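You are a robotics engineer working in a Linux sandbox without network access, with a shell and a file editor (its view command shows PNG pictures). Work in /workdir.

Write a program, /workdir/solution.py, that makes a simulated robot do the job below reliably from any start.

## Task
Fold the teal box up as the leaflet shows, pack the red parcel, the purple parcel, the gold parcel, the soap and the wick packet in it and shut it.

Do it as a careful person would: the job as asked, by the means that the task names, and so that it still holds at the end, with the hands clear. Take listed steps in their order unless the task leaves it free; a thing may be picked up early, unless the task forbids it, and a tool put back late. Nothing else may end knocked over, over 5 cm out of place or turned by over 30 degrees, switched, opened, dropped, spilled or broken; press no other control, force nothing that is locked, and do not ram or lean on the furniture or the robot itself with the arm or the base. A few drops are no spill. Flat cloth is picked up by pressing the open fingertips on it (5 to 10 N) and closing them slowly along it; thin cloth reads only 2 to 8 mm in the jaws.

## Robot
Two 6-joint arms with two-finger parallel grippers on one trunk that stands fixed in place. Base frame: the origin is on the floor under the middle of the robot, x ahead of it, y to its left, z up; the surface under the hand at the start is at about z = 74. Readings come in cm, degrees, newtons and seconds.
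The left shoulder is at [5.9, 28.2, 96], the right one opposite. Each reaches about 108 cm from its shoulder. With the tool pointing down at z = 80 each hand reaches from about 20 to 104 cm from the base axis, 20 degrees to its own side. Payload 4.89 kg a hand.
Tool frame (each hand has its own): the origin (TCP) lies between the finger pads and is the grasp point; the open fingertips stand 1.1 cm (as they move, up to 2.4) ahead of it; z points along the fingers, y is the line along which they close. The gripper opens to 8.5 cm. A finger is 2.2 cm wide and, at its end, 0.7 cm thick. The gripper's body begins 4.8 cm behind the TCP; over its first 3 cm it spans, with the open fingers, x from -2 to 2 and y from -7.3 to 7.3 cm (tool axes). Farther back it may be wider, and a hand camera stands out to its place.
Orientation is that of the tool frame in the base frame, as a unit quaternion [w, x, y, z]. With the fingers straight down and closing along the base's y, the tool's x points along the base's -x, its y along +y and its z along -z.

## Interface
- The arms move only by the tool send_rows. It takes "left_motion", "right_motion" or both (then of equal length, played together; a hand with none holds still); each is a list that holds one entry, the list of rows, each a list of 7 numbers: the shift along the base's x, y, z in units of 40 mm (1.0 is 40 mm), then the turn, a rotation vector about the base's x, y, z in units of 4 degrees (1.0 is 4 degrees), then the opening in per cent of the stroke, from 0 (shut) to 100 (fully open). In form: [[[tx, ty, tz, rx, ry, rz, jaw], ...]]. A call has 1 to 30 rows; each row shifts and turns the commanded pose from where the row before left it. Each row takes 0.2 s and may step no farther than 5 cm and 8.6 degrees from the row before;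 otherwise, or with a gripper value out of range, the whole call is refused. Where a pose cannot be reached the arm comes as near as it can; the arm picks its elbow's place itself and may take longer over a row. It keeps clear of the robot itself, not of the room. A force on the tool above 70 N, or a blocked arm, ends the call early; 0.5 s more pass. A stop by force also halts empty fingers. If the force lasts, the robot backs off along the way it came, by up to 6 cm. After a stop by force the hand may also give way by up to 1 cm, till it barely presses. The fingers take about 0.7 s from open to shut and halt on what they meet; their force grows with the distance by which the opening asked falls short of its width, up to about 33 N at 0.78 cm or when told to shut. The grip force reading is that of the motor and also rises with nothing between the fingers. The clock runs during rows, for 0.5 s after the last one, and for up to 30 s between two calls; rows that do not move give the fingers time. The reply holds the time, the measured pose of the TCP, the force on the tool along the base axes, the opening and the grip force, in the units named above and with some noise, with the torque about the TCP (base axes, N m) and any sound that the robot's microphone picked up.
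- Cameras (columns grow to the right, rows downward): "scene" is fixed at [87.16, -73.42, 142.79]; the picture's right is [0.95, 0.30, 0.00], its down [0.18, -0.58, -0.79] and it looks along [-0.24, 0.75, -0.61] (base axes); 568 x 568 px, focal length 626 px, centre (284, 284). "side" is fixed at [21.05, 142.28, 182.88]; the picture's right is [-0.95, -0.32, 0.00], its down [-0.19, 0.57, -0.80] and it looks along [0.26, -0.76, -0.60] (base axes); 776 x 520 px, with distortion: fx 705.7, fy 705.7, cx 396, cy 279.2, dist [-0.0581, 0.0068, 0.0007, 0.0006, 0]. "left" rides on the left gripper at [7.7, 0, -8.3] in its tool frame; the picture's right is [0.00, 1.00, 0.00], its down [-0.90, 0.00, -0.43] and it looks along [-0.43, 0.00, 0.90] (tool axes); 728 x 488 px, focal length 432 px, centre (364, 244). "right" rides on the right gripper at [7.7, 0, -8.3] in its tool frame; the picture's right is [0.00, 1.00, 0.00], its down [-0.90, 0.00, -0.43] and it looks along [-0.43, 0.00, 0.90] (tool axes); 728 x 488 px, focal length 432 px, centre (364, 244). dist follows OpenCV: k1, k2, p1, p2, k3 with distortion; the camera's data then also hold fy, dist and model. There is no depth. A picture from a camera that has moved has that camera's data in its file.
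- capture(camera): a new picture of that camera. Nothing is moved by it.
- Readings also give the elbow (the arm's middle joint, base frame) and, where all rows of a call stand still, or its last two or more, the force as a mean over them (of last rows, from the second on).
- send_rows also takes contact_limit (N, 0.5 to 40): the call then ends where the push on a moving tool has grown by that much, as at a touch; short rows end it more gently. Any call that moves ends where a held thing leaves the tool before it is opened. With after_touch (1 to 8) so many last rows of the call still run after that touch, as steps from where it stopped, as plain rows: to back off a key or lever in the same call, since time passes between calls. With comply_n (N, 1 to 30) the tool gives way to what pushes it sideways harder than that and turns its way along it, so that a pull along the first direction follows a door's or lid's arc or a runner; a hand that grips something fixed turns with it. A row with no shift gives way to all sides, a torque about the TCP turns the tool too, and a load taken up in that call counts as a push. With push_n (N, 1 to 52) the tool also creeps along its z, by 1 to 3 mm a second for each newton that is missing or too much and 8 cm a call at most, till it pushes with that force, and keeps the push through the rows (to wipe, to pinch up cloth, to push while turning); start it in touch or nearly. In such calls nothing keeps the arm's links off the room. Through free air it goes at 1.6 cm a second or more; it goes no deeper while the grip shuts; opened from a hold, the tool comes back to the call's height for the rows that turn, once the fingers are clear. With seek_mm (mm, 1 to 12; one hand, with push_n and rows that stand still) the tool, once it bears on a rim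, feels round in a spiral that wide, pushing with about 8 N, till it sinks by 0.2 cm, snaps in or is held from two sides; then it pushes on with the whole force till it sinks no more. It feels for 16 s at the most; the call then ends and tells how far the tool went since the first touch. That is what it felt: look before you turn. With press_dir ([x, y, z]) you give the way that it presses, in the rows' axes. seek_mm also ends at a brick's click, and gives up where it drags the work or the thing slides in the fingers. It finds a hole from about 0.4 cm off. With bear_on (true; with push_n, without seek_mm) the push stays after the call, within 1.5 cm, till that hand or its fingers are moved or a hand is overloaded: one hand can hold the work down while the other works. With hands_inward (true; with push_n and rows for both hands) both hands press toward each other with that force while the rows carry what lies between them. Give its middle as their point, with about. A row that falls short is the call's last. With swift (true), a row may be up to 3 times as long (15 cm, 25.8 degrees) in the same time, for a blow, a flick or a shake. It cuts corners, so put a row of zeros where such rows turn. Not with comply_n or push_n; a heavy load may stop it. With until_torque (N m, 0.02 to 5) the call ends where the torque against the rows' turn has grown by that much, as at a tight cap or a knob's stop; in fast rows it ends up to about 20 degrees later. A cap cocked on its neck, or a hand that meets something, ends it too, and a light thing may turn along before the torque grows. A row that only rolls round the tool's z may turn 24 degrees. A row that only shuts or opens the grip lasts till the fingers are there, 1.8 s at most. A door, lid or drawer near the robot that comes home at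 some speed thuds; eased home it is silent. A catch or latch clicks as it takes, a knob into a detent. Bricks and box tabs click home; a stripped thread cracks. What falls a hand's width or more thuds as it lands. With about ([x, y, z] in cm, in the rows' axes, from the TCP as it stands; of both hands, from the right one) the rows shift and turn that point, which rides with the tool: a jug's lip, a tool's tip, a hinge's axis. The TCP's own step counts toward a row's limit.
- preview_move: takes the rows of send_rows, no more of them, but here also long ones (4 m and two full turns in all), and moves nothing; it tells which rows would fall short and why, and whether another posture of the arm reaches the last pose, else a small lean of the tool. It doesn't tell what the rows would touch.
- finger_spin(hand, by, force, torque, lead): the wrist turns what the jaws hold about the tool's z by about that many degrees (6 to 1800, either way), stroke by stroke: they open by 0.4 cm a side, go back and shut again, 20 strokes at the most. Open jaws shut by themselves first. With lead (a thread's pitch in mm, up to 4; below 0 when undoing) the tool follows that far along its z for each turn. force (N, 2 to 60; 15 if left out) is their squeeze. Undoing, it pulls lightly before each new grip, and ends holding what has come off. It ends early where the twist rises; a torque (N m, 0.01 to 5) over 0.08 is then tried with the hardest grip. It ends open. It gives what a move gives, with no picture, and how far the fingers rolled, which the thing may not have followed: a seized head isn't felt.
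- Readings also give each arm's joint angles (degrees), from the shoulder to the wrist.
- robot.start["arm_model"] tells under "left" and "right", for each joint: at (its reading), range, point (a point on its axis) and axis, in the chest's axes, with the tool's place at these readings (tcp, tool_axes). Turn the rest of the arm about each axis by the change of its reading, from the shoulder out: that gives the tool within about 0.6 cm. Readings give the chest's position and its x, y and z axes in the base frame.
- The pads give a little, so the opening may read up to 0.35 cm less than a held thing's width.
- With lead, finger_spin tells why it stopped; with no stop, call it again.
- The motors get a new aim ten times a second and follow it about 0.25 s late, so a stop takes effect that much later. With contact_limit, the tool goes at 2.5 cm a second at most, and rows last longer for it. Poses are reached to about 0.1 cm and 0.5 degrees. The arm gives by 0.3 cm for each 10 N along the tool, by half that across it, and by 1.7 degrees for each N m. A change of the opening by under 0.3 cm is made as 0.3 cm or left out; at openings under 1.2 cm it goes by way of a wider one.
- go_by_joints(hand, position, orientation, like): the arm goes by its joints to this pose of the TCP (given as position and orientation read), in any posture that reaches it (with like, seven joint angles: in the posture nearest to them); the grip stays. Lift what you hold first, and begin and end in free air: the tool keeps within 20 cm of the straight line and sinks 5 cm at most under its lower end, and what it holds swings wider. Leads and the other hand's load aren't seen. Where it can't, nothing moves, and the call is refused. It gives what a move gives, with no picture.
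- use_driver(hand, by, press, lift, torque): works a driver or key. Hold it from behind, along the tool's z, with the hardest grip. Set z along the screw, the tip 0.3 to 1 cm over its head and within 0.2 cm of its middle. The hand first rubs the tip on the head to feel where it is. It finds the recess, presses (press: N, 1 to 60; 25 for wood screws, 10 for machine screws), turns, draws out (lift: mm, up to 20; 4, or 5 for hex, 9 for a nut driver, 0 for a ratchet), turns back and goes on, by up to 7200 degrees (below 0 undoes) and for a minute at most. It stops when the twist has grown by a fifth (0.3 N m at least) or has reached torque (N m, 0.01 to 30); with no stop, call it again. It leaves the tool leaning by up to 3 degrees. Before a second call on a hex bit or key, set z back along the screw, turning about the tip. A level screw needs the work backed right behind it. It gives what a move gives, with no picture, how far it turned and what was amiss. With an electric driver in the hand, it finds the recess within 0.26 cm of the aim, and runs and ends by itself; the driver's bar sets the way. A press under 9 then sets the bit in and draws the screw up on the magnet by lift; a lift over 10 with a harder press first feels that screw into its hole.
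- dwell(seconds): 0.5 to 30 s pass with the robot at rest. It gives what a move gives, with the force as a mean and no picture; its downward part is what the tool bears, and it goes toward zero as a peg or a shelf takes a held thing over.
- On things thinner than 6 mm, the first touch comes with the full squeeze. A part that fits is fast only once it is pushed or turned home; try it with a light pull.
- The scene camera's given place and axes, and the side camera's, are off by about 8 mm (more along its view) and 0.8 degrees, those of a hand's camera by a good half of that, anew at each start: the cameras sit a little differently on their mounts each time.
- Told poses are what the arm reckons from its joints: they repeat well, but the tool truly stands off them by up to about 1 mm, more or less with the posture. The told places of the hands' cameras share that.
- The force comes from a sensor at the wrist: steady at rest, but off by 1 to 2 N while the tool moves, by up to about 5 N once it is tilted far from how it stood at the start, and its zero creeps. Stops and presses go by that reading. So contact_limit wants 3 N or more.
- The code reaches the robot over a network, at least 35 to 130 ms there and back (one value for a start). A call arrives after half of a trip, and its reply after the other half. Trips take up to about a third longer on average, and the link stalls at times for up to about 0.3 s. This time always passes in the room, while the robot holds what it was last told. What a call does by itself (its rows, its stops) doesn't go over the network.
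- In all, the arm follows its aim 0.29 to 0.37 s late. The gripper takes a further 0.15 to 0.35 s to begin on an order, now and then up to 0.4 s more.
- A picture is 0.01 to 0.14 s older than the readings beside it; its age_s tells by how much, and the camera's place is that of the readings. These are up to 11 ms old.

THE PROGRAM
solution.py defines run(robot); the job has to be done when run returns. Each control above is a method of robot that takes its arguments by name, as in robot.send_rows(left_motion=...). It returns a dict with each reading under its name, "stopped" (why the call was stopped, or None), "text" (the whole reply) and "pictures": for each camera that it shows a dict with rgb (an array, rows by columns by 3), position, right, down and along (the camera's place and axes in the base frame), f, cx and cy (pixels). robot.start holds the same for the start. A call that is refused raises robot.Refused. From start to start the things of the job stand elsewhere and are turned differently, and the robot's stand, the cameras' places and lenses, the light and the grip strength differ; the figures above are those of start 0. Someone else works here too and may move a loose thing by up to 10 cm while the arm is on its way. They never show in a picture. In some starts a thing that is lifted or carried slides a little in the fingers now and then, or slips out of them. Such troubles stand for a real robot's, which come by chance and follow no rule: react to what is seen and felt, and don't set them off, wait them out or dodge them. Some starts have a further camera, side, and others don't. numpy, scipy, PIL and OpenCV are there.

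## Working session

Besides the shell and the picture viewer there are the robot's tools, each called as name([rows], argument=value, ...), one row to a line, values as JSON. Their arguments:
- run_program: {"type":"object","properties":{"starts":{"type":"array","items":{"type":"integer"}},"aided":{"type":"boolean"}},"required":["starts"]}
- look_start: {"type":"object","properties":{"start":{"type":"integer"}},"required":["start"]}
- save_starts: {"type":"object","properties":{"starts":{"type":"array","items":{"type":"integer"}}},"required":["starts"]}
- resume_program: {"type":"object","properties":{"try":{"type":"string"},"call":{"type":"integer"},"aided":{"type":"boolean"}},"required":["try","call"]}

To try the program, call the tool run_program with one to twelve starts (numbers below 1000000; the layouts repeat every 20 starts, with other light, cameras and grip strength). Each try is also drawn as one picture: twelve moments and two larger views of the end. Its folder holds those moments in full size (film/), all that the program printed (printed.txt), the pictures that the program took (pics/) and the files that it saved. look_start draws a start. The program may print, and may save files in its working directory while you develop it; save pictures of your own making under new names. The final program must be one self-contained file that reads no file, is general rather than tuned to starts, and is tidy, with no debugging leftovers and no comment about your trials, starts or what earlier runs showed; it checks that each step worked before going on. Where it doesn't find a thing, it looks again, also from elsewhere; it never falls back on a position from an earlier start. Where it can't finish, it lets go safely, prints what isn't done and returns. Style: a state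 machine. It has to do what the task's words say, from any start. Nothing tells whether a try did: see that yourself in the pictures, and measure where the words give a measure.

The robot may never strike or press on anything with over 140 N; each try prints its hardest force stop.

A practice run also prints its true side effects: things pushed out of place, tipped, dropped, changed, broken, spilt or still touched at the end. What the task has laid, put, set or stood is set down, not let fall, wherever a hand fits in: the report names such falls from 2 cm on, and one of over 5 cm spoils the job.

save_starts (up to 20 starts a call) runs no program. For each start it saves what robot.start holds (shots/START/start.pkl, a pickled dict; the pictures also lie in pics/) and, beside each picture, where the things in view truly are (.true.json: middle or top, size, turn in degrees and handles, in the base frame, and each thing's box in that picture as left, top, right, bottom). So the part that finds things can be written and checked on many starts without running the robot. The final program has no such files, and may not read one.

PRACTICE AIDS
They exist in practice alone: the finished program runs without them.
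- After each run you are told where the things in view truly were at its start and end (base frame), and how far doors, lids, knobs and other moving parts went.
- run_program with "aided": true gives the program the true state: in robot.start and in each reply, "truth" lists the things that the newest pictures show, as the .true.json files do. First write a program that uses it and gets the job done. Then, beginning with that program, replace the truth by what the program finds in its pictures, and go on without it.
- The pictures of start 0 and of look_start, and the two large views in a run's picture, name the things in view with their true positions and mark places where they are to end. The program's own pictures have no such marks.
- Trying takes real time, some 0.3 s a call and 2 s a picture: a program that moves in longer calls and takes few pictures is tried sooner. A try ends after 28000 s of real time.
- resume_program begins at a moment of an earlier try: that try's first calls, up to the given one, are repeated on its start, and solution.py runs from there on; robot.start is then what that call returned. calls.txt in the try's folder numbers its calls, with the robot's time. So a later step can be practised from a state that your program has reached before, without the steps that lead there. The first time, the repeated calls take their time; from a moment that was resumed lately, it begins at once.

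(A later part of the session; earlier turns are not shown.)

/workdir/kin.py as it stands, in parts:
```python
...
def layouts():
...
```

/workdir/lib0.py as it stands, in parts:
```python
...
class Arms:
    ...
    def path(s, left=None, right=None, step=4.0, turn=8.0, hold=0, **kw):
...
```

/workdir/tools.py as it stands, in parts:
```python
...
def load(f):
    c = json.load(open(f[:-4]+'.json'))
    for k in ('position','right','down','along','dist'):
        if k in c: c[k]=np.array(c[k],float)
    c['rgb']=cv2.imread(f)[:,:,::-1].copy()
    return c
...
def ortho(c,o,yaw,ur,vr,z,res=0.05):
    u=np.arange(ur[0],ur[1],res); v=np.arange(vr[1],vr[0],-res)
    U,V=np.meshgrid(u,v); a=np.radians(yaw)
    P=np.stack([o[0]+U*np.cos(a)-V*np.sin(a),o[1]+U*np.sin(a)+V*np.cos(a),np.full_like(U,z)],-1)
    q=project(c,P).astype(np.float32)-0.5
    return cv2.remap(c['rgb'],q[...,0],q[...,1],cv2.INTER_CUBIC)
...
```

```bash
cd /workdir && cat lib0.py lib1.py && cat mk.sh
```

```text
import numpy as np, cv2, math, pickle
from scipy.spatial.transform import Rotation as Rot, Slerp
np.set_printoptions(precision=2, suppress=True, linewidth=200)

def q2R(q):
    return Rot.from_quat([q[1], q[2], q[3], q[0]]).as_matrix()
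def R2q(R):
    q = Rot.from_matrix(R).as_quat()
    return [q[3], q[0], q[1], q[2]]
def rot(axis, deg):
    a = np.asarray(axis, float)
    return Rot.from_rotvec(a/np.linalg.norm(a)*np.radians(deg)).as_matrix()
DOWN = np.diag([-1., 1., -1.])
X, Y, Z = np.eye(3)
HANDS = ('left', 'right')

class Arms:
    """all poses in the box frame"""
    def __init__(s, robot, o, yaw):
        s.r = robot
        s.last = robot.start
        s.o = np.array(o, float); s.B = rot(Z, yaw)
        s.p = {h: np.array(robot.start[h+'_position'], float) for h in HANDS}
        s.R = {h: q2R(robot.start[h+'_orientation']) for h in HANDS}
        s.jaw = {h: min(100., robot.start[h+'_grip_width']/8.5*100) for h in HANDS}
        for h in HANDS:
            if s.jaw[h] < 3: s.jaw[h] = 0.
    def pos(s, h): return s.B.T @ (np.array(s.last[h+'_position']) - s.o)
    def cmd(s, h): return s.B.T @ (s.p[h] - s.o)
    def ori(s, h): return s.B.T @ s.R[h]
    def force(s, h): return s.B.T @ np.array(s.last[h+'_force'])
    def rows(s, h, pts, step, turn):
        out = []
        p0, R0, j0 = s.p[h], s.R[h], s.jaw[h]
        for w in pts:
            p, R, j = (list(w) + [None, None])[:3]
            p = p0 if p is None else s.o + s.B @ np.asarray(p, float)
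            R = R0 if R is None else s.B @ R
            j = j0 if j is None else j
            d = p - p0; w = Rot.from_matrix(R @ R0.T).as_rotvec()
            n = max(1, math.ceil(np.linalg.norm(d)/step), math.ceil(np.degrees(np.linalg.norm(w))/turn))
            out += [(p0+d*k/n, Rot.from_rotvec(w*k/n).as_matrix()@R0, j) for k in range(1,n+1)]
            p0, R0, j0 = p, R, j
        return out
    def sync(s,h):
        s.p[h] = np.array(s.last[h+'_position'], float); s.R[h] = q2R(s.last[h+'_orientation'])
    def path(s, left=None, right=None, step=4.0, turn=8.0, hold=0, **kw):
        import re
        rows = {h: s.rows(h, w, step, turn) for h, w in (('left', left), ('right', right)) if w}
        n = max(map(len, rows.values())) + hold
        for h in rows: rows[h] += [rows[h][-1]] * (n - len(rows[h]))
        i = 0
        while i < n:
            out = {}
            for h in rows:
                out[h+'_motion'] = [[]]
                for p,R,j in rows[h][i:i+30]:
                    w = np.degrees(Rot.from_matrix(R @ s.R[h].T).as_rotvec())
                    out[h+'_motion'][0].append([*map(float,(p-s.p[h])/4), *map(float,w/4), float(j)])
                    s.p[h], s.R[h], s.jaw[h] = p, R, j
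            s.last = s.r.send_rows(**out, **kw)
            st = s.last['stopped']
            extra = [l for l in s.last['text'].split('\n') if not l.startswith(('left_', 'right_', 'chest', 'time_s', 'stops so far', 'left joints', 'right joints'))]
            if extra and not st: print('   >>', extra)
            if st:
                print("STOP", st[:250], s.last['left_force'], s.last['right_force'])
                for h in HANDS: s.sync(h)
                if 'held thing left' not in st: break
                i += int(re.search(r'row (\d+)', st).group(1)) - 1
            else: i += 30
        if 'push_n' in kw:
            for h in rows: s.sync(h)
        return s.last
    def move(s, h, p=None, R=None, jaw=None, **kw):
        return s.path(**{h: [(p, R, jaw)]}, **kw)
    def say(s, tag, *hs):
        print(tag, *[f"{h[0]} p{s.pos(h)} c{s.cmd(h)} F{s.force(h)} w{s.last[h+'_grip_width']}" for h in (hs or HANDS)])
    def truth(s, cams=('scene',), show=True):
        T = {}
        for c in cams:
            r = s.r.capture(camera=c)
            for t in r.get('truth', []): T[t['name']] = t
        if show: s.show(T)
        return T
    def show(s, T=None):
        if T is None: T = {t['name']: t for t in s.last.get('truth', [])}
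        b = T.get('teal box')
        print('   T', (s.B.T @ (np.array(b['centre']) - s.o), b['yaw'], b['tilt']) if b else '', {n[9:]: t['now'] for n, t in T.items() if 'now' in t and abs(t['now']) > 0.5})
def T(yaw=0, tilt=0, toward=0):
    """tool down, rolled by yaw about z, then tip swung by tilt toward the compass direction `toward`"""
    d = np.array([math.cos(math.radians(toward)), math.sin(math.radians(toward)), 0])
    return rot(np.cross(d, Z), tilt) @ rot(Z, yaw) @ DOWN
def tip_len(w):
    return float(np.interp(w,[0,2,4,6,8.5],[2.36,2.33,2.15,1.85,1.15]))
def at(point, R, off, jaw=None):
    return (np.asarray(point,float) - R@np.asarray(off,float), R, jaw)
def V(*a): return np.array(a,float)
def hold(A,h,u,v,R,f=30):
    off=[0,0,2.36]
    A.path(**{h:[at([u,v,9],R,off,0),at([u,v,1.3],R,off,0)]})
    A.path(**{h:[(None,)]}, hold=7, push_n=f, bear_on=True, press_dir=[0,0,-1])
def angles(A,cam='scene'):
    t=A.truth((cam,),False)
    b=t.get('teal box')
    s=''
    if b: s+=f"box{(A.B.T@(np.array(b['centre'])-A.o)).round(1)} y{b['yaw']} t{b['tilt']} "
    sh=lambda n:''.join(w[0] for w in n[9:].split()[:-1])+'_'+n.split()[-1]
    return s+' '.join(f"{sh(n)}={x['now']:.0f}" for n,x in sorted(t.items()) if 'now' in x and abs(x['now'])>0.5 and not any(k in n for k in SKIP))
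def lift(A,h,hinge,n,L,R0,e,w=2.5,rise=0.9,bias=4,push=0.4,log=None,high=8):
    """friction lift of a flat panel's edge; e = direction from finger B to finger A. returns (R, offB, Lmeasured)"""
    hinge=V(*hinge,0); n=V(*n,0); e=V(*e,0)
    sx=-np.sign(R0[:,0]@n); sA=np.sign(R0[:,1]@e); half=w/2+0.7; tl=tip_len(w)
    oA=V(sx*1.1,sA*half,tl); oB=V(sx*1.1,-sA*half,tl)
    Rb=rot(np.cross(e,-n),bias)@R0
    P=lambda r,z: hinge+n*r+e*half+Z*z
    jaw=w/8.5*100
    A.path(**{h:[at(P(L+0.7,high),Rb,oA,jaw),at(P(L+0.7,0.8),Rb,oA,jaw)]})
    A.path(**{h:[at(P(L+0.7,-0.12),Rb,oA),at(P(L-push,-0.12),Rb,oA)]},step=0.3,hold=2)
    m=A.pos(h)+Rb@oA-hinge
    if log: log(f'edge at {m@n:.2f} z {m[2]:.2f}')
    Lm=m@n
    roll=np.degrees(np.arcsin(rise/(2*half)))
    pts=[]
    for k in (0.25,0.5,0.75,1):
        z=rise*k; R=rot(np.cross(e,Z),roll*k)@Rb
        pts.append(at(P(np.sqrt(Lm**2-z*z)-push,z),R,oA))
    A.path(**{h:pts},step=0.3,hold=2)
    if log: log('risen')
    R=rot(np.cross(e,Z),roll)@rot(np.cross(e,-n),-bias/2)@R0
    A.path(**{h:[at(hinge+n*(np.sqrt(Lm**2-rise**2)-push)-e*half+Z*0.05,R,oB)]},step=0.3,turn=3,hold=2)
    if log: log('swapped')
    return R,oB,Lm,hinge-e*half
def arc(hinge,n,L,R,off,ths,d=0.9,push=0.4):
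    n=V(*n,0); pts=[]
    for th in ths:
        c,s=np.cos(np.radians(th)),np.sin(np.radians(th))
        k=push*np.clip((60-th)/30,0,1)
        if th<=90: r,z=L*c+0.14*s-k, 0.14+L*s-0.14*c-d
        else: r,z=(L-d)*c+0.14*s, 0.14+(L-d)*s-0.14*c
        pts.append(at(hinge+n*r+Z*z,R,off))
    return pts
def ear_path(s,end,phi,psis,R,r=4.2):
    """s: side sign (u), end: -1 front, +1 back"""
    c,sn=np.cos(np.radians(phi)),np.sin(np.radians(phi))
    a=V(s*c,0,sn); b=V(-s*sn,0,c); y=V(0,end,0); pts=[]
    for psi in psis:
        cp,sp=np.cos(np.radians(psi)),np.sin(np.radians(psi))
        d=y*cp+b*sp; m=y*sp-b*cp; z=np.interp(psi,[15,100],[0.9,2.4])
        p=V(s*12.2,end*9.75,0.14)+d*r; p=p+a*(z-p[2])/a[2]
        mh=m.copy(); mh[2]=0; mh/=np.linalg.norm(mh)
        reach=1.1*abs(mh@R[:,0])+1.4*abs(mh@R[:,1])+0.14
        pts.append(at(p+mh*reach,R,[0,0,2.36],0))
    return pts
def arc2(hinge,n,L,R,off,ths,d=1.0,push=0.3,ramp=25):
    n=V(*n,0); pts=[]
    for th in ths:
        c,s=np.cos(np.radians(th)),np.sin(np.radians(th))
        k=push*np.clip((30-th)/15,0,1)
        Rr=rot(np.cross(-n,Z),min(ramp,max(0,th-5)*2)+1e-9)@R
        pts.append(at(hinge+n*(L*c+0.14*s-k)+Z*(0.14+L*s-0.14*c),Rr,np.array(off)-[0,0,d]))
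    return pts
FING=np.array([[x,y,2.36] for x in (-1.1,1.1) for y in (-.7,.7)]+[[x,y,1.46] for x in (-1.1,1.1) for y in (-1.5,1.5)])
def touch(P,m,R,gap=0):
    """closed fingertip centre over P, resting on the plane through P with outward normal m"""
    m=np.asarray(m,float); d=np.max(-((FING-[0,0,2.36])@R.T)@m)
    return at(np.asarray(P,float)+m*(d+gap),R,[0,0,2.36],0)
def cs(a): return np.cos(np.radians(a)),np.sin(np.radians(a))
def panel(hinge,n,th,r,R,gap=0):
    c,s=cs(th); n=V(*n,0)
    return touch(V(*hinge[:2],0.14)+(n*c+Z*s)*r,n*s-Z*c,R,0.14+gap)
def fold_flat(A,h,hinge,n,L,R0,e,top,r=None,log=None,wait=3,**kw):
    R,o,Lm,H=lift(A,h,hinge,n,L,R0,e,**kw)
    pts=arc(H,n,Lm,R,o,(15,20,25,30,35,40,50))
    for th in (60,70,80,90):
        c,s=cs(th); pts.append(at(V(*hinge,0.14)+V(*n,0)*(L*c+0.14*s+1.1)+Z*(L*s-1.3),R0,[0,0,2.36],0))
    r=r or L-1.9
    pts+=[panel(hinge,n,t,np.interp(t,[90,130],[L-1.2,r]),R0) for t in list(range(100,int(top),10))+[top]]
    A.path(**{h:pts},step=0.7,hold=int(wait*5))
    if log: log('over')
    A.path(**{h:[panel(hinge,n,t,r+0.5,R0) for t in (140,120,100)]+[panel(hinge,n,80,r+1,R0),panel(hinge,n,80,9,R0)]},step=1.2)
    if log: log('free')
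TIP=[0,0,2.36]
def P3(u,x,z): return V(u,x-10.15,z)
def wall(u,a,r,R,gap=0):
    c,s=cs(a); return touch(P3(u,-r*c,0.14+r*s),V(0,-s,-c),R,0.14+gap)
def inner(u,e,r,R,gap=0):
    c,s=cs(e); x0=np.interp(e,[-90,0,90],[0.7,0.5,0]); z0=np.interp(e,[-90,0,90],[5.04,5.2,5.5])
    return touch(P3(u,x0+r*c,z0+r*s),V(0,-s,c),R,0.14+gap)
def press(A,h,u,v,R,f=30,high=12):
    A.path(**{h:[at([u,v,high],R,TIP,0),at([u,v,1.0],R,TIP,0)]})
    A.path(**{h:[(None,)]}, hold=7, push_n=f, bear_on=True, press_dir=[0,0,-1])
    F=A.force(h); F[2]=0
    A.path(**{h:[(A.cmd(h)+0.034*F,)]}, hold=3, push_n=f, bear_on=True, press_dir=[0,0,-1])
    print('press',F,A.force(h))

def fold_ear(A,h,s,end,R,top=150,wait=6):
    p0=ear_path(s,end,88,[-60],R)[0]
    A.path(**{h:[(V(*p0[0][:2],11),R,0),p0]})
    A.path(**{h:ear_path(s,end,88,list(range(-40,top,15))+[top],R)},step=1,hold=wait*5); A.say('ear',h)
    A.path(**{h:ear_path(s,end,88,(130,110,90,70,50),R)},step=1.5)
    A.path(**{h:[(A.cmd(h)+[0,0,7],)]})
def unpress(A,h,d=(0,0,4)):
    A.path(**{h:[(A.cmd(h)+V(*d),)]},step=1.5,hold=3); A.sync(h)
def lid(u,b,E,r,R,gap=0):
    """closed finger on the lid's outer face; back wall at angle b (90 upright), lid direction E measured from -v (0 shut, 180 flat open)"""
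    cb,sb=cs(b); c,s=cs(E)
    return touch(V(u,10.16+4.88*cb-r*c,0.14+4.88*sb+r*s),V(0,s,c),R,0.14+gap)
SKIP=()
def unit(v): v=np.asarray(v,float); return v/np.linalg.norm(v)
def finger(w,side):
    tl=tip_len(w)
    return np.array([[x,side*(w/2+y),tl] for x in (-1.1,1.1) for y in (0,.7)])
def lidframe(b,E):
    cb,sb=cs(b); c,s=cs(E)
    return V(0,10.16+4.88*cb,0.14+4.88*sb),V(0,-c,s),V(0,s,c)
def vR(E,du=5.5,dn=3.0,pref=(0.3,-0.15,-1)):
    _,xh,nh=lidframe(90,E); y=unit(du*X+dn*nh); z=unit(pref); z=unit(z-y*(z@y))
    R=np.c_[np.cross(y,z),y,z]
    return R if R[1,0]>0 else R@np.diag([-1.,-1,1])
def straddle(b,E,xA,uB,R,w,gap=0):
    H,xh,nh=lidframe(b,E); sA=np.sign(R[0,1])
    FA=finger(w,sA)@R.T; FB=finger(w,-sA)@R.T
    n=0.14+gap-(FA@nh).min(); u=uB-FB[:,0].max(); x=xA-(FA@xh).mean()
    return (H+nh*n+X*u+xh*x,R,w/8.5*100)
def fork(b,E,x,d,th,pitch,w,s=-1):
    """jaws astride wing s (-1 near), wing folded th; fingertip centre at (x,d)"""
    H,xh,nh=lidframe(b,E); c,sn=cs(pitch)
    R=np.c_[[0,sn,c],[1,0,0],[0,c,-sn]]
    Q=rot(np.cross(-nh,s*X),90-th+1e-9)
    return at(H+s*11.84*X+xh*x+Q@(-nh*d),Q@R,[0,0,tip_len(w)],w/8.5*100)
def farR(E,du=3.5,dn=1.5,lean=15):
    _,xh,nh=lidframe(90,E); y=unit(du*X-dn*nh); c,s=cs(lean); z=V(0,-s,-c)
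    y=unit(y-xh*(y@z)/(xh@z))
    return np.c_[np.cross(y,z),y,z]
def farstraddle(b,E,xA,uB,R,w,gap=0):
    H,xh,nh=lidframe(b,E); sB=np.sign(R[0,1])
    FA=finger(w,-sB)@R.T; FB=finger(w,sB)@R.T
    n=0.14+gap-(FA@nh).min(); u=uB-FB[:,0].min(); x=xA-(FA@xh).mean()
    return (H+nh*n+X*u+xh*x,R,w/8.5*100)
def wing(E,x,r,th,R,s=-1):
    H,xh,nh=lidframe(90,E); c,sn=cs(th)
    return touch(H+s*11.84*X+xh*x+r*(s*X*c-nh*sn),s*X*sn+nh*c,R,0.14)
#!/bin/bash
cd /workdir; cat lib0.py lib1.py - > solution.py
```

```bash
cd /workdir && for r in 018 019 020 021; do echo "#### $r"; sed -n '/^def run/,$p' runs/${r}_start1/solution.py; done
```

```text
#### 018
def run(robot):
    A = Arms(robot, [65.1,-3.3,74.], 1.4)
    def log(tag,cam='right'): print(tag,A.pos('right'),A.force('right'),A.force('left'),angles(A,cam))
    A.path(right=[([19,-6,24],T(0),30)])
    press(A,'left',0,3,T(0,25,-90))
    for s in (1,-1):
        fold_flat(A,'right',(s*12.2,-4),(s,0),4.85,T(0),(0,1),157,wait=11)
    log('sides')
    for s in (-1,1):
        fold_ear(A,'right',s,-1,T(0)); log('free')
    R,o,Lm,H=lift(A,'right',(2.5,-10.15),(0,-1),10.3,T(90),(1,0),push=0.3,high=9)
    A.path(right=arc2(H,(0,-1),Lm-0.1,R,o,(8,11,14,17,20,25,30,35,40,50)),step=0.7)
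    R=T(90,5,90)
    A.path(right=[at(P3(3,-10.2*cs(a)[0]-1.2,10.2*cs(a)[1]-1),R,TIP,0) for a in (60,70,80,90,95)],step=0.8,hold=2); log('up')
    for es,r in (((70,60),4.0),((45,30),3.7),((15,0),3.3),((-10,),3.1)):
        A.path(right=[inner(3,e,r,R) for e in es],step=0.5,hold=2); log(f'e{es[-1]}')
#### 019
def run(robot):
    A = Arms(robot, [65.3,-3.1,74.], 1.7)
    def log(tag,cam='right'): print(tag,A.pos('right'),A.force('right'),A.pos('left'),A.force('left'),angles(A,cam))
    RL=T(0,35,-90)
    unpress(A,'left',(0,1,5))
    A.path(left=[at([-3.5,-1,10],RL,TIP),inner(-3.5,0,3.0,RL,2)],step=2)
    A.path(left=[inner(-3.5,-18,3.0,RL)],step=0.5,hold=2); log('L on')
    RS=T(90,10,90)
    unpress(A,'right',(0,-0.5,2.5))
    A.path(right=[wall(3,90,8,RS,2),wall(-3.5,90,3.3,RS,2)],step=1.5,hold=2); log('R off')
    A.path(right=[wall(-3.5,90,3.3,RS)],step=0.5,hold=2); log('R behind')
    for e in (-30,-45,-60,-75,-90):
        A.path(left=[inner(-3.5,e,3.0,RL)],step=0.4,hold=2); log(f'e{e}')
    for g in (0.3,0.6,0.9):
        A.path(left=[inner(-3.5,-90,3.0,RL,-g)],right=[wall(-3.5,90,3.3,RS,-g)],step=0.2,hold=2); log(f'g{g}')
    A.path(left=[inner(-3.5,-90,3.0,RL,3)],right=[wall(-3.5,90,3.3,RS,3)],step=0.4,hold=2); log('free'); log('free','left'); log('free','scene')
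#### 020
def run(robot):
    A = Arms(robot, [65.3,-3.2,74.], 1.4)
    def log(tag,cam='right'): print(tag,A.pos('right'),A.force('right'),A.pos('left'),A.force('left'),angles(A,cam))
    RL=T(0,35,-90); RS=T(90,10,90)
    A.path(left=[inner(-3.5,e,r,RL) for e,r in ((-30,3.5),(-45,3.9),(-55,4.2),(-65,4.3))],step=0.4,hold=2); log('e65')
    z=0.85
    for x,dz,g in ((3.0,0,0),(2.5,0.1,0.3),(2.0,0.3,0.6),(1.5,0.5,0.8),(1.0,0.6,1.0),(0.5,0.6,1.2),(0.1,0.6,1.4)):
        A.path(left=[at(P3(-3.5,x,z+dz),RL,TIP)],right=[wall(-3.5,90,3.3,RS,-g)],step=0.2,hold=2); log(f'x{x}')
    A.path(left=[inner(-3.5,-90,3.0,RL,3)],right=[wall(-3.5,90,3.3,RS,3)],step=0.4,hold=2); log('free'); log('free','left'); log('free','scene')
#### 021
def run(robot):
    A = Arms(robot, [65.1,-3.2,74.], 1.8)
    def log(tag,cam='left'): print(tag,A.pos('right'),A.force('right'),A.pos('left'),A.force('left'),angles(A,cam))
    RL=T(0,20,-90)
    A.path(left=[(A.cmd('left')+[0,0,7],),at(P3(-3.5,1.0,7),RL,TIP)],right=[([0,-22,16],)],step=2)
    A.path(left=[at(P3(-3.5,1.0,4.4),RL,TIP)],step=0.3,hold=3); log('seat'); print(A.last['text'], A.last.keys())
    A.path(left=[at(P3(-3.5,1.0,9),RL,TIP),([0,14,16],T(0))],step=2); log('seated')
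    press(A,'right',0,-3,T(0,25,90),high=14)
    for s in (-1,1):
        fold_ear(A,'left',s,1,T(0),top=145,wait=3); log('ear')
    unpress(A,'right',(0,0,10))
    A.path(left=[([17,32,14],)])
    A.path(right=[at([0,20,14],T(0,25,90),TIP)])
    press(A,'right',0,20,T(0,25,90))
    for s in (1,-1):
        fold_flat(A,'left',(s*11.84,27),(s,0),4.05,T(0),(0,-1),172,r=2.6,wait=8,log=log,rise=0.8)
    fold_flat(A,'left',(0,34.3),(0,1),4.1,T(-90),(1,0),175,r=2.6,wait=8,log=log,rise=0.8)
    log('all','scene')
```

```bash
cd /workdir && for r in 026 028 031; do echo "#### $r"; sed -n '/^def run/,$p' runs/${r}_start1/solution.py; done; cat tools.py kin.py; cat tmp/dev_survey.py
```

```text
#### 026
def run(robot):
    A = Arms(robot, [65.1,-3.3,74.], 1.8)
    def log(tag,cam='scene'): print(tag,A.pos('left'),A.force('left'),angles(A,cam))
    for s in (-1,1):
        fold_ear(A,'left',s,1,T(0),top=165,wait=7)
    unpress(A,'right',(0,0,10))
    A.path(left=[([17,32,14],)])
    A.path(right=[at([0,20,14],T(0,25,90),TIP)])
    press(A,'right',0,20,T(0,25,90))
    fold_flat(A,'left',(11.84,27),(1,0),4.05,T(0),(0,-1),172,r=2.6,wait=6,rise=0.8)
    fold_flat(A,'left',(0,34.3),(0,1),4.1,T(-90),(1,0),175,r=2.6,wait=8,rise=0.8)
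    log('flap')
    hinge=(-11.84,27); n=(-1,0)
    R,o,Lm,H=lift(A,'left',hinge,n,4.05,T(0),(0,-1),rise=0.8)
    pts=arc(H,n,Lm,R,o,(15,20,25,30,35,40,50))
    for th in (60,70,80,90):
        c,s=cs(th); pts.append(at(V(*hinge,0.14)+V(*n,0)*(4.05*c+0.14*s+1.1)+Z*(4.05*s-1.3),T(0),TIP,0))
    A.path(left=pts,step=0.7,hold=2); log('w90')
    A.path(left=[(A.cmd('left')+[-3,0,0],),(A.cmd('left')+[-3,0,8],)],step=1.2); log('wfree')
    unpress(A,'right',(0,0,11))
    A.path(right=[at([0,0,14],T(90,15,90),TIP)])
    press(A,'right',0,0,T(90,15,90),f=30)
    R,o,Lm,H=lift(A,'left',(0,10.16),(0,1),24.25,T(-90),(1,0),push=0.3,high=9)
    A.path(left=arc2(H,(0,1),Lm-0.1,R,o,(4,6,8,11,14,17,20,25,30,40,50),d=1.5),step=0.9); log('50')
    R=T(-90,10,-90)
    A.path(left=[lid(0,b,E,r,R) for b,E,r in ((50,118,17.5),(70,98,16.5),(85,82,16),(90,75,16))],step=1.2,hold=40); log('75')
    A.path(left=[lid(0,b,E,r,R) for b,E,r in ((80,90,16.5),(65,105,17),(50,120,17.5),(40,135,17.5))],step=1.5,hold=2); log('back')
    unpress(A,'right',(0,0,10)); log('free')
    RR=T(90,15,90)
    A.path(right=[at([0,-10.9,12],RR,TIP,0),at([0,-10.9,6],RR,TIP,0)])
    A.path(right=[(None,)], hold=7, push_n=25, bear_on=True, press_dir=[0,0,-1])
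    F=A.force('right'); F[2]=0
    A.path(right=[(A.cmd('right')+0.034*F,)], hold=3, push_n=25, bear_on=True, press_dir=[0,0,-1]); A.say('hold','right'); log('held')
#### 028
def run(robot):
    A = Arms(robot, [64.2,-3.8,74.], -1.0)
    A.path(left=[(A.cmd('left')+[0,7,0],),(A.cmd('left')+[0,7,12],)])
    unpress(A,'right',(0,-2,8))
    items=[('right',(58.5,-38.3),-74,(-7,2.8),5,3.4),('right',(76.4,-32.8),-113,(0,2.8),5,3.4),('left',(68.7,54.3),-157,(7,2.8),5,3.4),
           ('right',(87.5,-40.4),32+90,(4.5,-5.2),6.5,3),('left',(83.3,38.5),47+90,(-4.5,-5.2),6.5,3)]
    for h,c,yaw,goal,w,H in items:
        p=A.B.T@(V(*c,74)-A.o); yaw=(yaw+1+90)%180-90
        R=T(yaw); jaw=min(100,(w+2.2)/8.5*100); tl=tip_len(w)
        z=H-1.6+tl; high=28 if h=='left' else 14
        A.path(**{h:[(V(*A.cmd(h)[:2],high),),(p+Z*high,R,jaw),(p+Z*z,)]},hold=2)
        A.path(**{h:[(None,None,0)]},hold=4)
        A.path(**{h:[(p+Z*high,)]},hold=6); A.say('lifted',h); print(A.last.get(h+'_mean force'),A.last[h+'_grip_force'])
        R=T(90) if h=='right' else T(90 if yaw>0 else -90)
        g=V(*goal,0)
        A.path(**{h:[(g+Z*high,R),(g+Z*(z+1.2),)]})
        A.path(**{h:[(g+Z*(z-0.3),)]},contact_limit=4); A.say('down',h)
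        A.path(**{h:[(None,None,(w+0.6)/8.5*100)]},hold=3); print(A.last.get(h+'_mean force'))
        A.path(**{h:[(g+Z*high,),(V(0,-30 if h=='right' else 35,high),T(0))]})
    print(angles(A))
    robot.capture(camera='side')
#### 031
def run(robot):
    A = Arms(robot, [64.2,-3.8,74.], -1.0)
    def log(tag,cam='scene'): print(tag,A.force('left'),A.force('right'),angles(A,cam))
    w=4.2; R=farR(62)
    A.path(left=[([10,38,26],R,50),farstraddle(25,155,18,13.2,R,w,1.5)])
    A.path(left=[farstraddle(b,E,x,13.2,R,w) for b,E,x in ((35,145,17),(50,122,16.5),(70,98,16),(85,80,14.5),(90,70,14),(90,62,14))],step=1.2)
    A.path(left=[farstraddle(90,62,14,11.98,R,w)],step=0.5,hold=2); log('62')
    RR=T(0,50,0)
    p=wing(62,14.5,3.0,10,RR)
    A.path(right=[(p[0]+[-6,0,4],RR,0),p],step=3)
    A.path(right=[wing(62,14.5,3.0,t,RR) for t in (25,40,55,70,85)],step=0.5,hold=2); log('85')
    A.path(right=[wing(62,14.5,3.0,t,RR) for t in (95,105)],step=0.5,hold=2); log('105')
    for E in (54,46,38):
        A.path(left=[farstraddle(90,E,13.5,11.98,farR(E),w)],right=[wing(E,14.5,3,105,RR)],step=0.5,hold=2); log(E)
    A.path(right=[(A.cmd('right')+[-3,0,0],),(A.cmd('right')+[-8,-15,6],)],step=1.5); log('away')
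    R=T(-90,10,-90)
    A.path(left=[farstraddle(90,37,13.5,13,farR(38),w),farstraddle(90,35,14,12.5,R,w),lid(5,90,32,14,R),lid(0,90,30,14,R)],step=0.7,hold=1); log('mid')
    for E in (20,10,5,-2):
        A.path(left=[lid(0,90,E,14,R)],step=0.6,hold=6); log(E); print(A.last.get('left_mean force'))
    A.path(left=[lid(0,90,0,14,R,g) for g in (9,)],step=0.8,hold=6); log('up6'); print(A.last.get('left_mean force'))
    robot.dwell(seconds=20); log('end')
import numpy as np, cv2, json, glob, sys
def load(f):
    c = json.load(open(f[:-4]+'.json'))
    for k in ('position','right','down','along','dist'):
        if k in c: c[k]=np.array(c[k],float)
    c['rgb']=cv2.imread(f)[:,:,::-1].copy()
    return c
def project(c,P):
    d=P-c['position']; z=d@c['along']; x=d@c['right']/z; y=d@c['down']/z
    if 'dist' in c:
        k1,k2,p1,p2,k3=c['dist']; r2=x*x+y*y; g=1+k1*r2+k2*r2**2+k3*r2**3
        x,y=x*g+2*p1*x*y+p2*(r2+2*x*x), y*g+p1*(r2+2*y*y)+2*p2*x*y
    return np.stack([c['cx']+c['f']*x, c['cy']+c.get('fy',c['f'])*y],-1)
def ortho(c,o,yaw,ur,vr,z,res=0.05):
    u=np.arange(ur[0],ur[1],res); v=np.arange(vr[1],vr[0],-res)
    U,V=np.meshgrid(u,v); a=np.radians(yaw)
    P=np.stack([o[0]+U*np.cos(a)-V*np.sin(a),o[1]+U*np.sin(a)+V*np.cos(a),np.full_like(U,z)],-1)
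    q=project(c,P).astype(np.float32)-0.5
    return cv2.remap(c['rgb'],q[...,0],q[...,1],cv2.INTER_CUBIC)
def grid(im,ur,vr,res,step=2):
    im=im.copy()
    for u in np.arange(np.ceil(ur[0]/step)*step,ur[1],step):
        x=int(round((u-ur[0])/res)); im[:12,x]=255; cv2.putText(im,str(int(u)),(x+2,24),0,0.4,(255,0,0),1)
    for v in np.arange(np.ceil(vr[0]/step)*step,vr[1],step):
        y=min(im.shape[0]-1,int(round((vr[1]-v)/res))); im[y,:12]=255; cv2.putText(im,str(int(v)),(14,y+4),0,0.4,(255,0,0),1)
    return im
def sheet(files,out,cols=2,scale=1.0,size=None):
    ims=[cv2.imread(f) for f in files]
    H=max(i.shape[0] for i in ims); W=max(i.shape[1] for i in ims)
    t=[]
    for f,i in zip(files,ims):
        p=np.zeros((H,W,3),np.uint8); p[:i.shape[0],:i.shape[1]]=i
        p=cv2.resize(p,None,fx=scale,fy=scale,interpolation=cv2.INTER_AREA if scale<1 else cv2.INTER_CUBIC)
        cv2.putText(p,f.split('/')[-1][:-4],(4,16),0,0.55,(0,0,255),2); t.append(p)
    while len(t)%cols: t.append(np.zeros_like(t[0]))
    cv2.imwrite(out,np.vstack([np.hstack(t[i:i+cols]) for i in range(0,len(t),cols)]))
if __name__=='__main__':
    # tools.py run cols scale pattern...
    run=sorted(glob.glob(f'runs/{sys.argv[1]}*'))[-1] if sys.argv[1]!='last' else sorted(glob.glob('runs/*'))[-1]
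    fs=[]
    for p in sys.argv[4:]: fs+=sorted(f for f in glob.glob(f'{run}/pics/{p}.png') if '/000_' not in f)
    print(run,[f.split('/')[-1] for f in fs])
    sheet(fs,'tmp/s.png',int(sys.argv[2]),float(sys.argv[3]))
import numpy as np, pickle, json, glob
from scipy.spatial.transform import Rotation as Rot
M = pickle.load(open('/workdir/shots/0/start.pkl','rb'))['arm_model']
IDX=[0,1,3,4,5,6]
class Arm:
    def __init__(s,h):
        m=M[h]; s.q0=np.radians(np.array(m['at'])[IDX]); s.P=np.array(m['point'])[IDX]+[0,0,96]; s.A=np.array(m['axis'])[IDX]
        s.A/=np.linalg.norm(s.A,axis=1)[:,None]
        s.t=np.array(m['tcp'])+[0,0,96]; s.R=np.array(m['tool_axes']).T; s.rng=np.radians(np.array(m['range'])[IDX])
    def fk(s,q):
        R=np.eye(3); t=np.zeros(3); P=[];A=[];F=[]
        for i in range(6):
            P.append(R@s.P[i]+t); A.append(R@s.A[i])
            Q=Rot.from_rotvec(A[-1]*(q[i]-s.q0[i])).as_matrix()
            R=Q@R; t=Q@(t-P[-1])+P[-1]; F.append((R,t))
        p=R@s.t+t; P=np.array(P);A=np.array(A)
        J=np.vstack([np.cross(A,p-P).T,A.T])
        return p,R@s.R,J,P,A
    def ik(s,p,R,q=None,it=60):
        q=s.q0.copy() if q is None else q.copy()
        for _ in range(it):
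            p1,R1,J,_,_=s.fk(q)
            e=np.r_[p-p1,20*Rot.from_matrix(R@R1.T).as_rotvec()]
            if np.linalg.norm(e)<0.01: break
            J=J.copy(); J[3:]*=20
            d=np.linalg.solve(J.T@J+1.0*np.eye(6),J.T@e); d*=min(1,0.25/abs(d).max())
            q=np.clip(q+d,s.rng[:,0],s.rng[:,1])
        return q,np.linalg.norm(e)
ARM={h:Arm(h) for h in ('left','right')}
def layouts():
    out=[]
    for s in range(20):
        T={}
        for f in glob.glob(f'/workdir/shots/{s}/pics/*.true.json'):
            for t in json.load(open(f))['things']: T[t['name']]=t
        out.append(T)
    return out
CAM=vec(7.7,0,-8.3)
def run(robot):
    A=Arms(robot)
    b=[t for t in robot.start['truth'] if t['name']=='teal box'][0]
    A.travel({h:[at((55,s*22,124),down(0,15,180),CAM,8.5)] for h,s in ((LEFT,1),(RIGHT,-1))})
    for c in ('left','right','scene'): robot.capture(camera=c)
    A.frame=Frame((*b['centre'][:2],74),b['yaw'])
    A.travel({LEFT:[at((-2,48,45),down(-90,15,90),CAM,8.5)],RIGHT:[at((-2,-36,45),down(90,15,-90),CAM,8.5)]})
    for c in ('left','right','scene'): robot.capture(camera=c)
    A.travel({LEFT:[at((-16,30,30),down(0),CAM,8.5)],RIGHT:[at((-16,-12,30),down(0),CAM,8.5)]})
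    for c in ('left','right'): robot.capture(camera=c)
    A.travel({LEFT:[at((-8,21,30),down(70,10,-110),CAM,8.5)],RIGHT:[at((-2,-36,45),down(0),CAM,8.5)]})
    robot.capture(camera='left')
    A.travel({LEFT:[at((-2,48,45),down(0),CAM,8.5)],RIGHT:[at((-8,-3,30),down(-70,10,110),CAM,8.5)]})
    robot.capture(camera='right')
    print(b)
```

```bash
cd /workdir && ls runs/033_start22/pics runs/033_start38/pics && python3 tools.py 033_start38 3 0.75 '*' && cat runs/033_start38/printed.txt | tail -5
```

```text
runs/033_start22/pics:
000_left.json
000_left.png
000_right.json
000_right.png
000_scene.json
000_scene.png
000_side.json
000_side.png
002_left.json
002_left.png
003_right.json
003_right.png
004_scene.json
004_scene.png
006_left.json
006_left.png
007_right.json
007_right.png
008_scene.json
008_scene.png
010_left.json
010_left.png
011_right.json
011_right.png

runs/033_start38/pics:
000_left.json
000_left.png
000_right.json
000_right.png
000_scene.json
000_scene.png
000_side.json
000_side.png
002_left.json
002_left.png
003_right.json
003_right.png
004_scene.json
004_scene.png
006_left.json
006_left.png
007_right.json
007_right.png
008_scene.json
008_scene.png
010_left.json
010_left.png
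011_right.json
011_right.png
014_left.json
014_left.png
016_right.json
016_right.png
runs/033_start38 ['002_left.png', '003_right.png', '004_scene.png', '006_left.png', '007_right.png', '008_scene.png', '010_left.png', '011_right.png', '014_left.png', '016_right.png']
{'name': 'teal box', 'centre': [57.8, -3.4, 74.1], 'size': [24.3, 20.3, 0.3], 'yaw': 26.0, 'tilt': 0, 'foot_top_z': [74.0, 74.3]}
```

View /workdir/tmp/s.png

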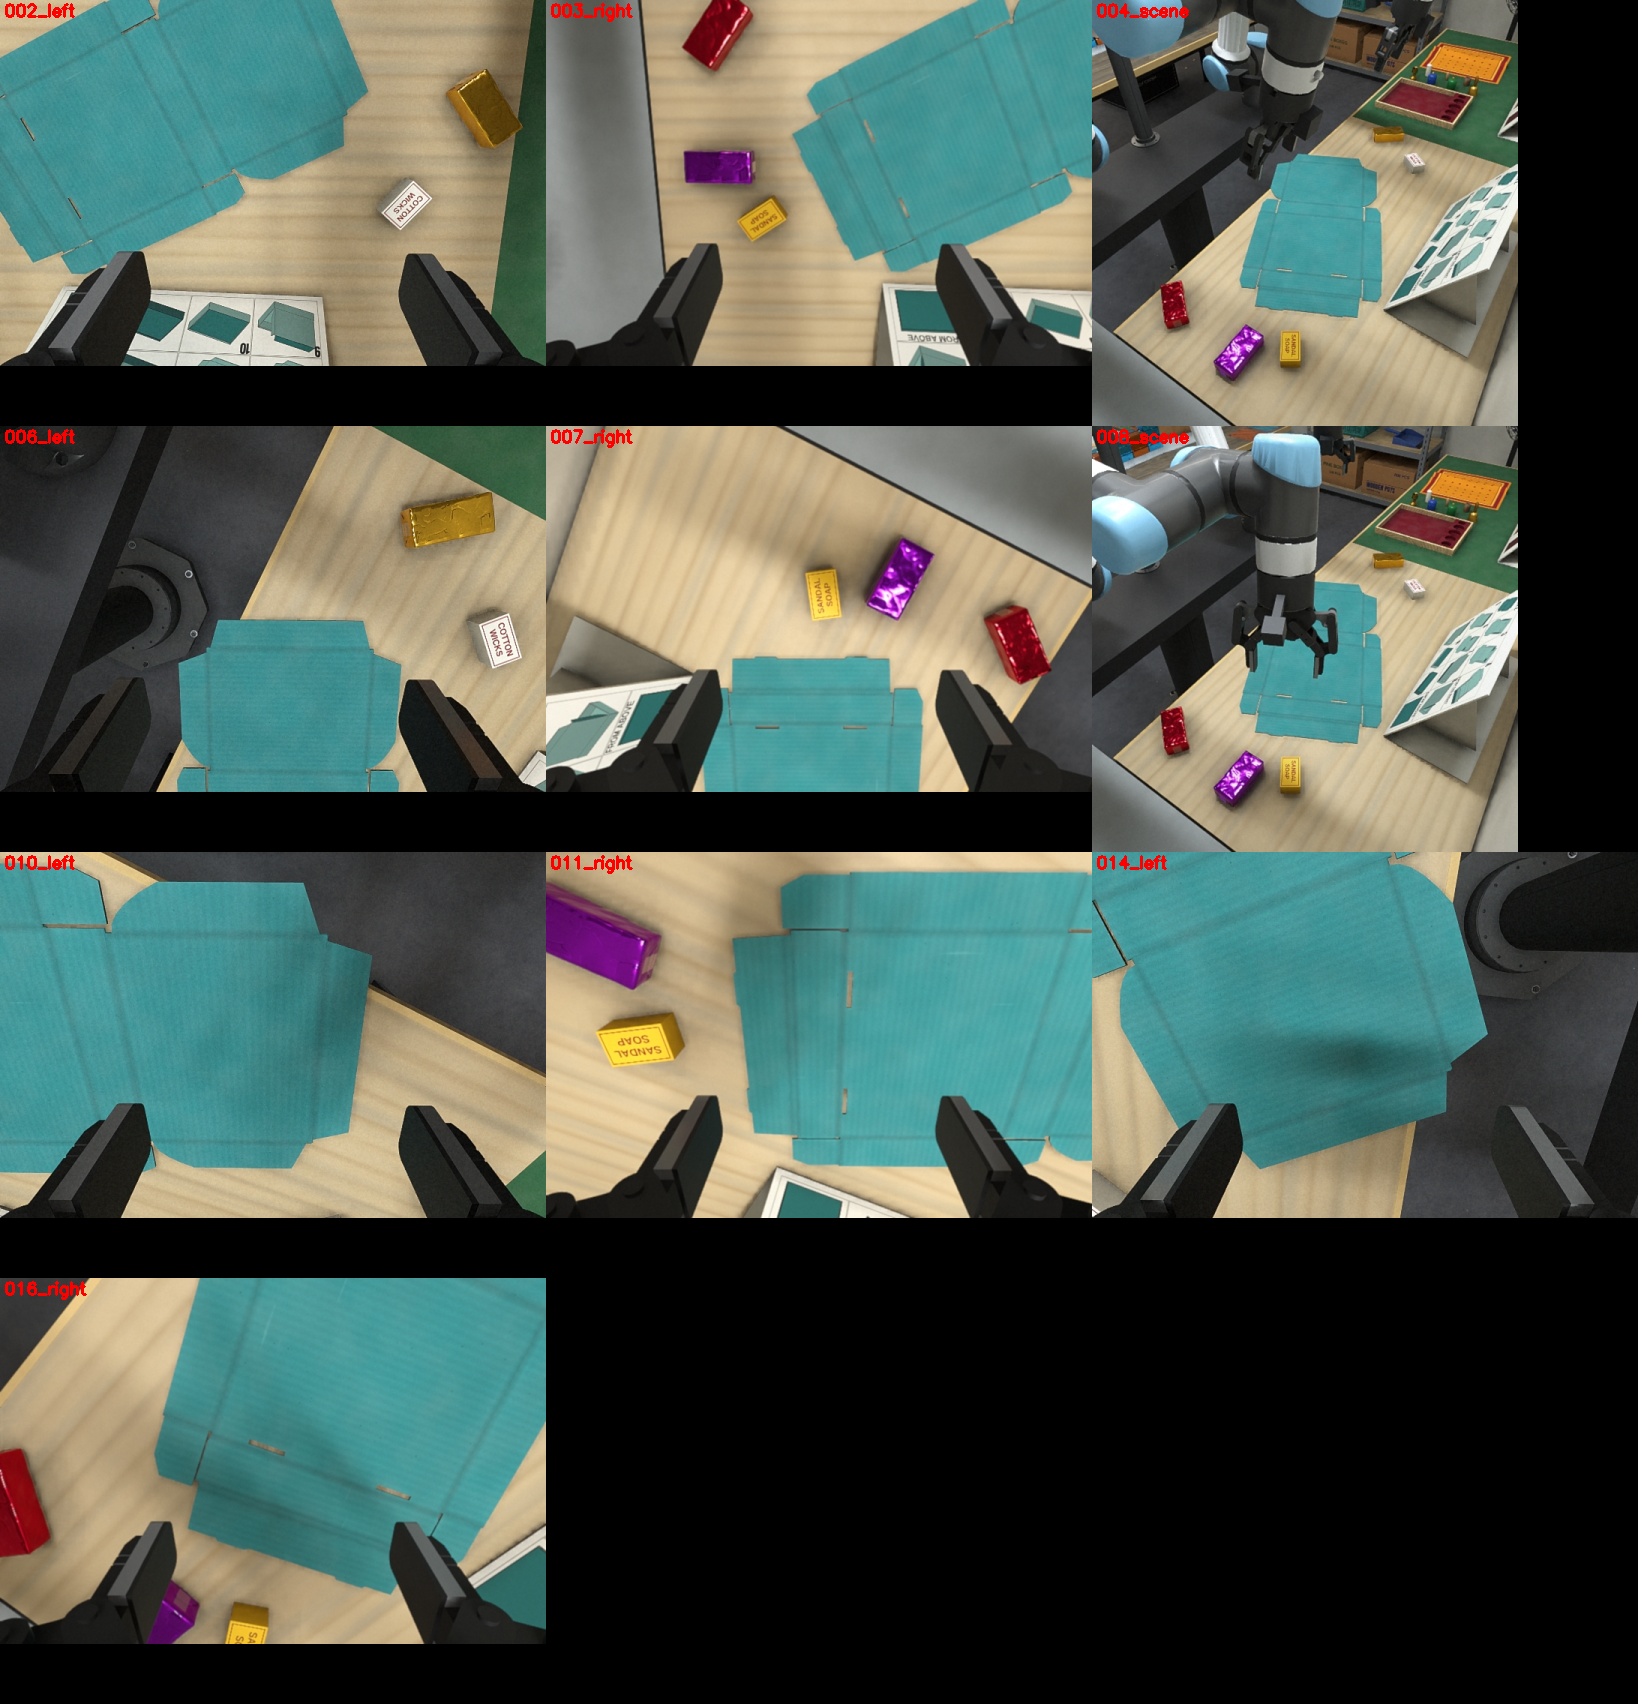

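```bash
cd /workdir && cat > tmp/col.py <<'E'
import sys; sys.path.insert(0,'.')
from tools import *; from kin import layouts
L=layouts()
for s in range(20):
    out=f'{s:2d}'
    for cam in ('left','right','scene'):
        c=load(f'shots/{s}/pics/000_{cam}.png'); b=L[s]['teal box']
        im=ortho(c,b['centre'],b['yaw'],(-10,10),(-8,30),74.28,0.25).reshape(-1,3).astype(float)
        m=(im[:,1]>im[:,0]*1.25)&(im[:,2]>im[:,0]*1.25)&(im[:,1]>40)
        if m.sum()>200:
            p=im[m]; r=np.percentile(p[:,0]/p[:,1],[1,50,99]); bb=np.percentile(p[:,2]/p[:,1],[1,50,99])
            out+=f' | {cam[0]} G{np.median(p[:,1]):4.0f} r/g {r[0]:.2f} {r[1]:.2f} {r[2]:.2f} b/g {bb[0]:.2f} {bb[1]:.2f} {bb[2]:.2f}'
    print(out)
E
python3 tmp/col.py; cat runs/033_start38/pics/010_left.json; ls shots/0/pics
```

```text
 0 | l G 147 r/g 0.42 0.46 0.51 b/g 1.05 1.06 1.07 | r G 147 r/g 0.41 0.44 0.49 b/g 1.05 1.06 1.07 | s G 152 r/g 0.42 0.47 0.52 b/g 1.00 1.02 1.04
 1 | l G 234 r/g 0.44 0.48 0.53 b/g 1.01 1.03 1.04 | r G 170 r/g 0.43 0.47 0.53 b/g 0.99 1.01 1.04 | s G 169 r/g 0.42 0.47 0.55 b/g 1.03 1.05 1.07
 2 | l G 174 r/g 0.40 0.45 0.51 b/g 1.00 1.02 1.03 | r G 211 r/g 0.44 0.48 0.59 b/g 1.00 1.01 1.02 | s G 196 r/g 0.42 0.47 0.52 b/g 1.01 1.03 1.05
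 3 | l G 144 r/g 0.40 0.45 0.50 b/g 1.01 1.03 1.05 | r G 163 r/g 0.41 0.45 0.50 b/g 1.02 1.04 1.05 | s G 147 r/g 0.41 0.47 0.74 b/g 0.99 1.03 1.23
 4 | l G 172 r/g 0.41 0.45 0.51 b/g 1.02 1.03 1.04 | r G 143 r/g 0.36 0.40 0.45 b/g 1.06 1.08 1.11 | s G 159 r/g 0.39 0.43 0.48 b/g 1.03 1.05 1.07
 5 | l G 129 r/g 0.43 0.48 0.54 b/g 0.98 1.00 1.02 | r G 139 r/g 0.41 0.46 0.53 b/g 1.00 1.02 1.04 | s G 160 r/g 0.43 0.47 0.57 b/g 1.00 1.01 1.03
 6 | l G 135 r/g 0.38 0.42 0.47 b/g 1.05 1.06 1.07 | r G 141 r/g 0.40 0.44 0.49 b/g 1.02 1.03 1.05 | s G 164 r/g 0.41 0.45 0.50 b/g 0.99 1.00 1.01
 7 | l G 142 r/g 0.42 0.47 0.52 b/g 0.95 0.98 1.00 | r G 123 r/g 0.42 0.46 0.52 b/g 0.94 0.96 0.98 | s G 194 r/g 0.48 0.53 0.59 b/g 0.89 0.91 0.93
 8 | l G 140 r/g 0.39 0.44 0.49 b/g 1.01 1.02 1.04 | r G 140 r/g 0.42 0.46 0.51 b/g 0.99 1.01 1.02 | s G 159 r/g 0.42 0.46 0.52 b/g 1.00 1.01 1.03
 9 | l G 158 r/g 0.40 0.45 0.50 b/g 1.01 1.04 1.07 | r G 163 r/g 0.43 0.46 0.52 b/g 0.99 1.01 1.02 | s G 157 r/g 0.40 0.45 0.68 b/g 0.99 1.03 1.06
10 | l G 188 r/g 0.48 0.52 0.58 b/g 0.92 0.93 0.94 | r G 192 r/g 0.45 0.49 0.56 b/g 0.95 0.96 0.97 | s G 188 r/g 0.45 0.49 0.54 b/g 0.93 0.94 0.95
11 | l G 153 r/g 0.41 0.46 0.52 b/g 1.02 1.04 1.06 | r G 188 r/g 0.42 0.46 0.52 b/g 1.00 1.02 1.02 | s G 170 r/g 0.41 0.46 0.51 b/g 1.00 1.02 1.04
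12 | l G 155 r/g 0.42 0.46 0.51 b/g 0.96 0.98 0.99 | r G 186 r/g 0.42 0.45 0.51 b/g 0.98 0.99 1.01 | s G 218 r/g 0.42 0.46 0.58 b/g 0.97 1.01 1.01
13 | l G 131 r/g 0.41 0.46 0.52 b/g 0.98 1.01 1.03 | r G 162 r/g 0.40 0.44 0.48 b/g 1.04 1.05 1.06 | s G 149 r/g 0.43 0.47 0.52 b/g 0.99 1.00 1.01
14 | l G 155 r/g 0.38 0.42 0.47 b/g 1.07 1.08 1.10 | r G 159 r/g 0.39 0.42 0.47 b/g 1.08 1.09 1.10 | s G 160 r/g 0.39 0.44 0.48 b/g 1.05 1.07 1.09
15 | l G 151 r/g 0.38 0.42 0.46 b/g 1.02 1.03 1.05 | r G 157 r/g 0.39 0.44 0.50 b/g 0.99 1.01 1.03 | s G 161 r/g 0.40 0.45 0.59 b/g 0.98 1.01 1.04
16 | l G 141 r/g 0.39 0.43 0.48 b/g 1.06 1.08 1.10 | r G 150 r/g 0.37 0.42 0.47 b/g 1.05 1.07 1.09 | s G 155 r/g 0.39 0.44 0.49 b/g 1.04 1.06 1.08
17 | l G 166 r/g 0.40 0.44 0.49 b/g 1.03 1.05 1.06 | r G 134 r/g 0.39 0.43 0.48 b/g 1.02 1.04 1.06 | s G 167 r/g 0.39 0.44 0.49 b/g 1.07 1.08 1.10
18 | l G 138 r/g 0.42 0.47 0.52 b/g 0.97 0.99 1.01 | r G 163 r/g 0.42 0.47 0.52 b/g 0.98 1.00 1.02 | s G 157 r/g 0.45 0.49 0.54 b/g 0.98 0.99 1.01
19 | l G 160 r/g 0.41 0.45 0.50 b/g 0.98 1.01 1.02 | r G 149 r/g 0.39 0.44 0.51 b/g 0.98 1.01 1.03 | s G 155 r/g 0.40 0.45 0.50 b/g 0.98 1.01 1.03
{"position": [30.27, 16.6, 103.93], "right": [-0.4397, 0.8982, -0.0014], "down": [0.8112, 0.3978, 0.4287], "along": [0.3856, 0.1873, -0.9035], "f": 432.5, "cx": 364.0, "cy": 244.0, "age_s": 0.045}000_left.json
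000_left.png
000_left.true.json
000_right.json
000_right.png
000_right.true.json
000_scene.json
000_scene.png
000_scene.true.json
000_side.json
000_side.png
000_side.true.json
```

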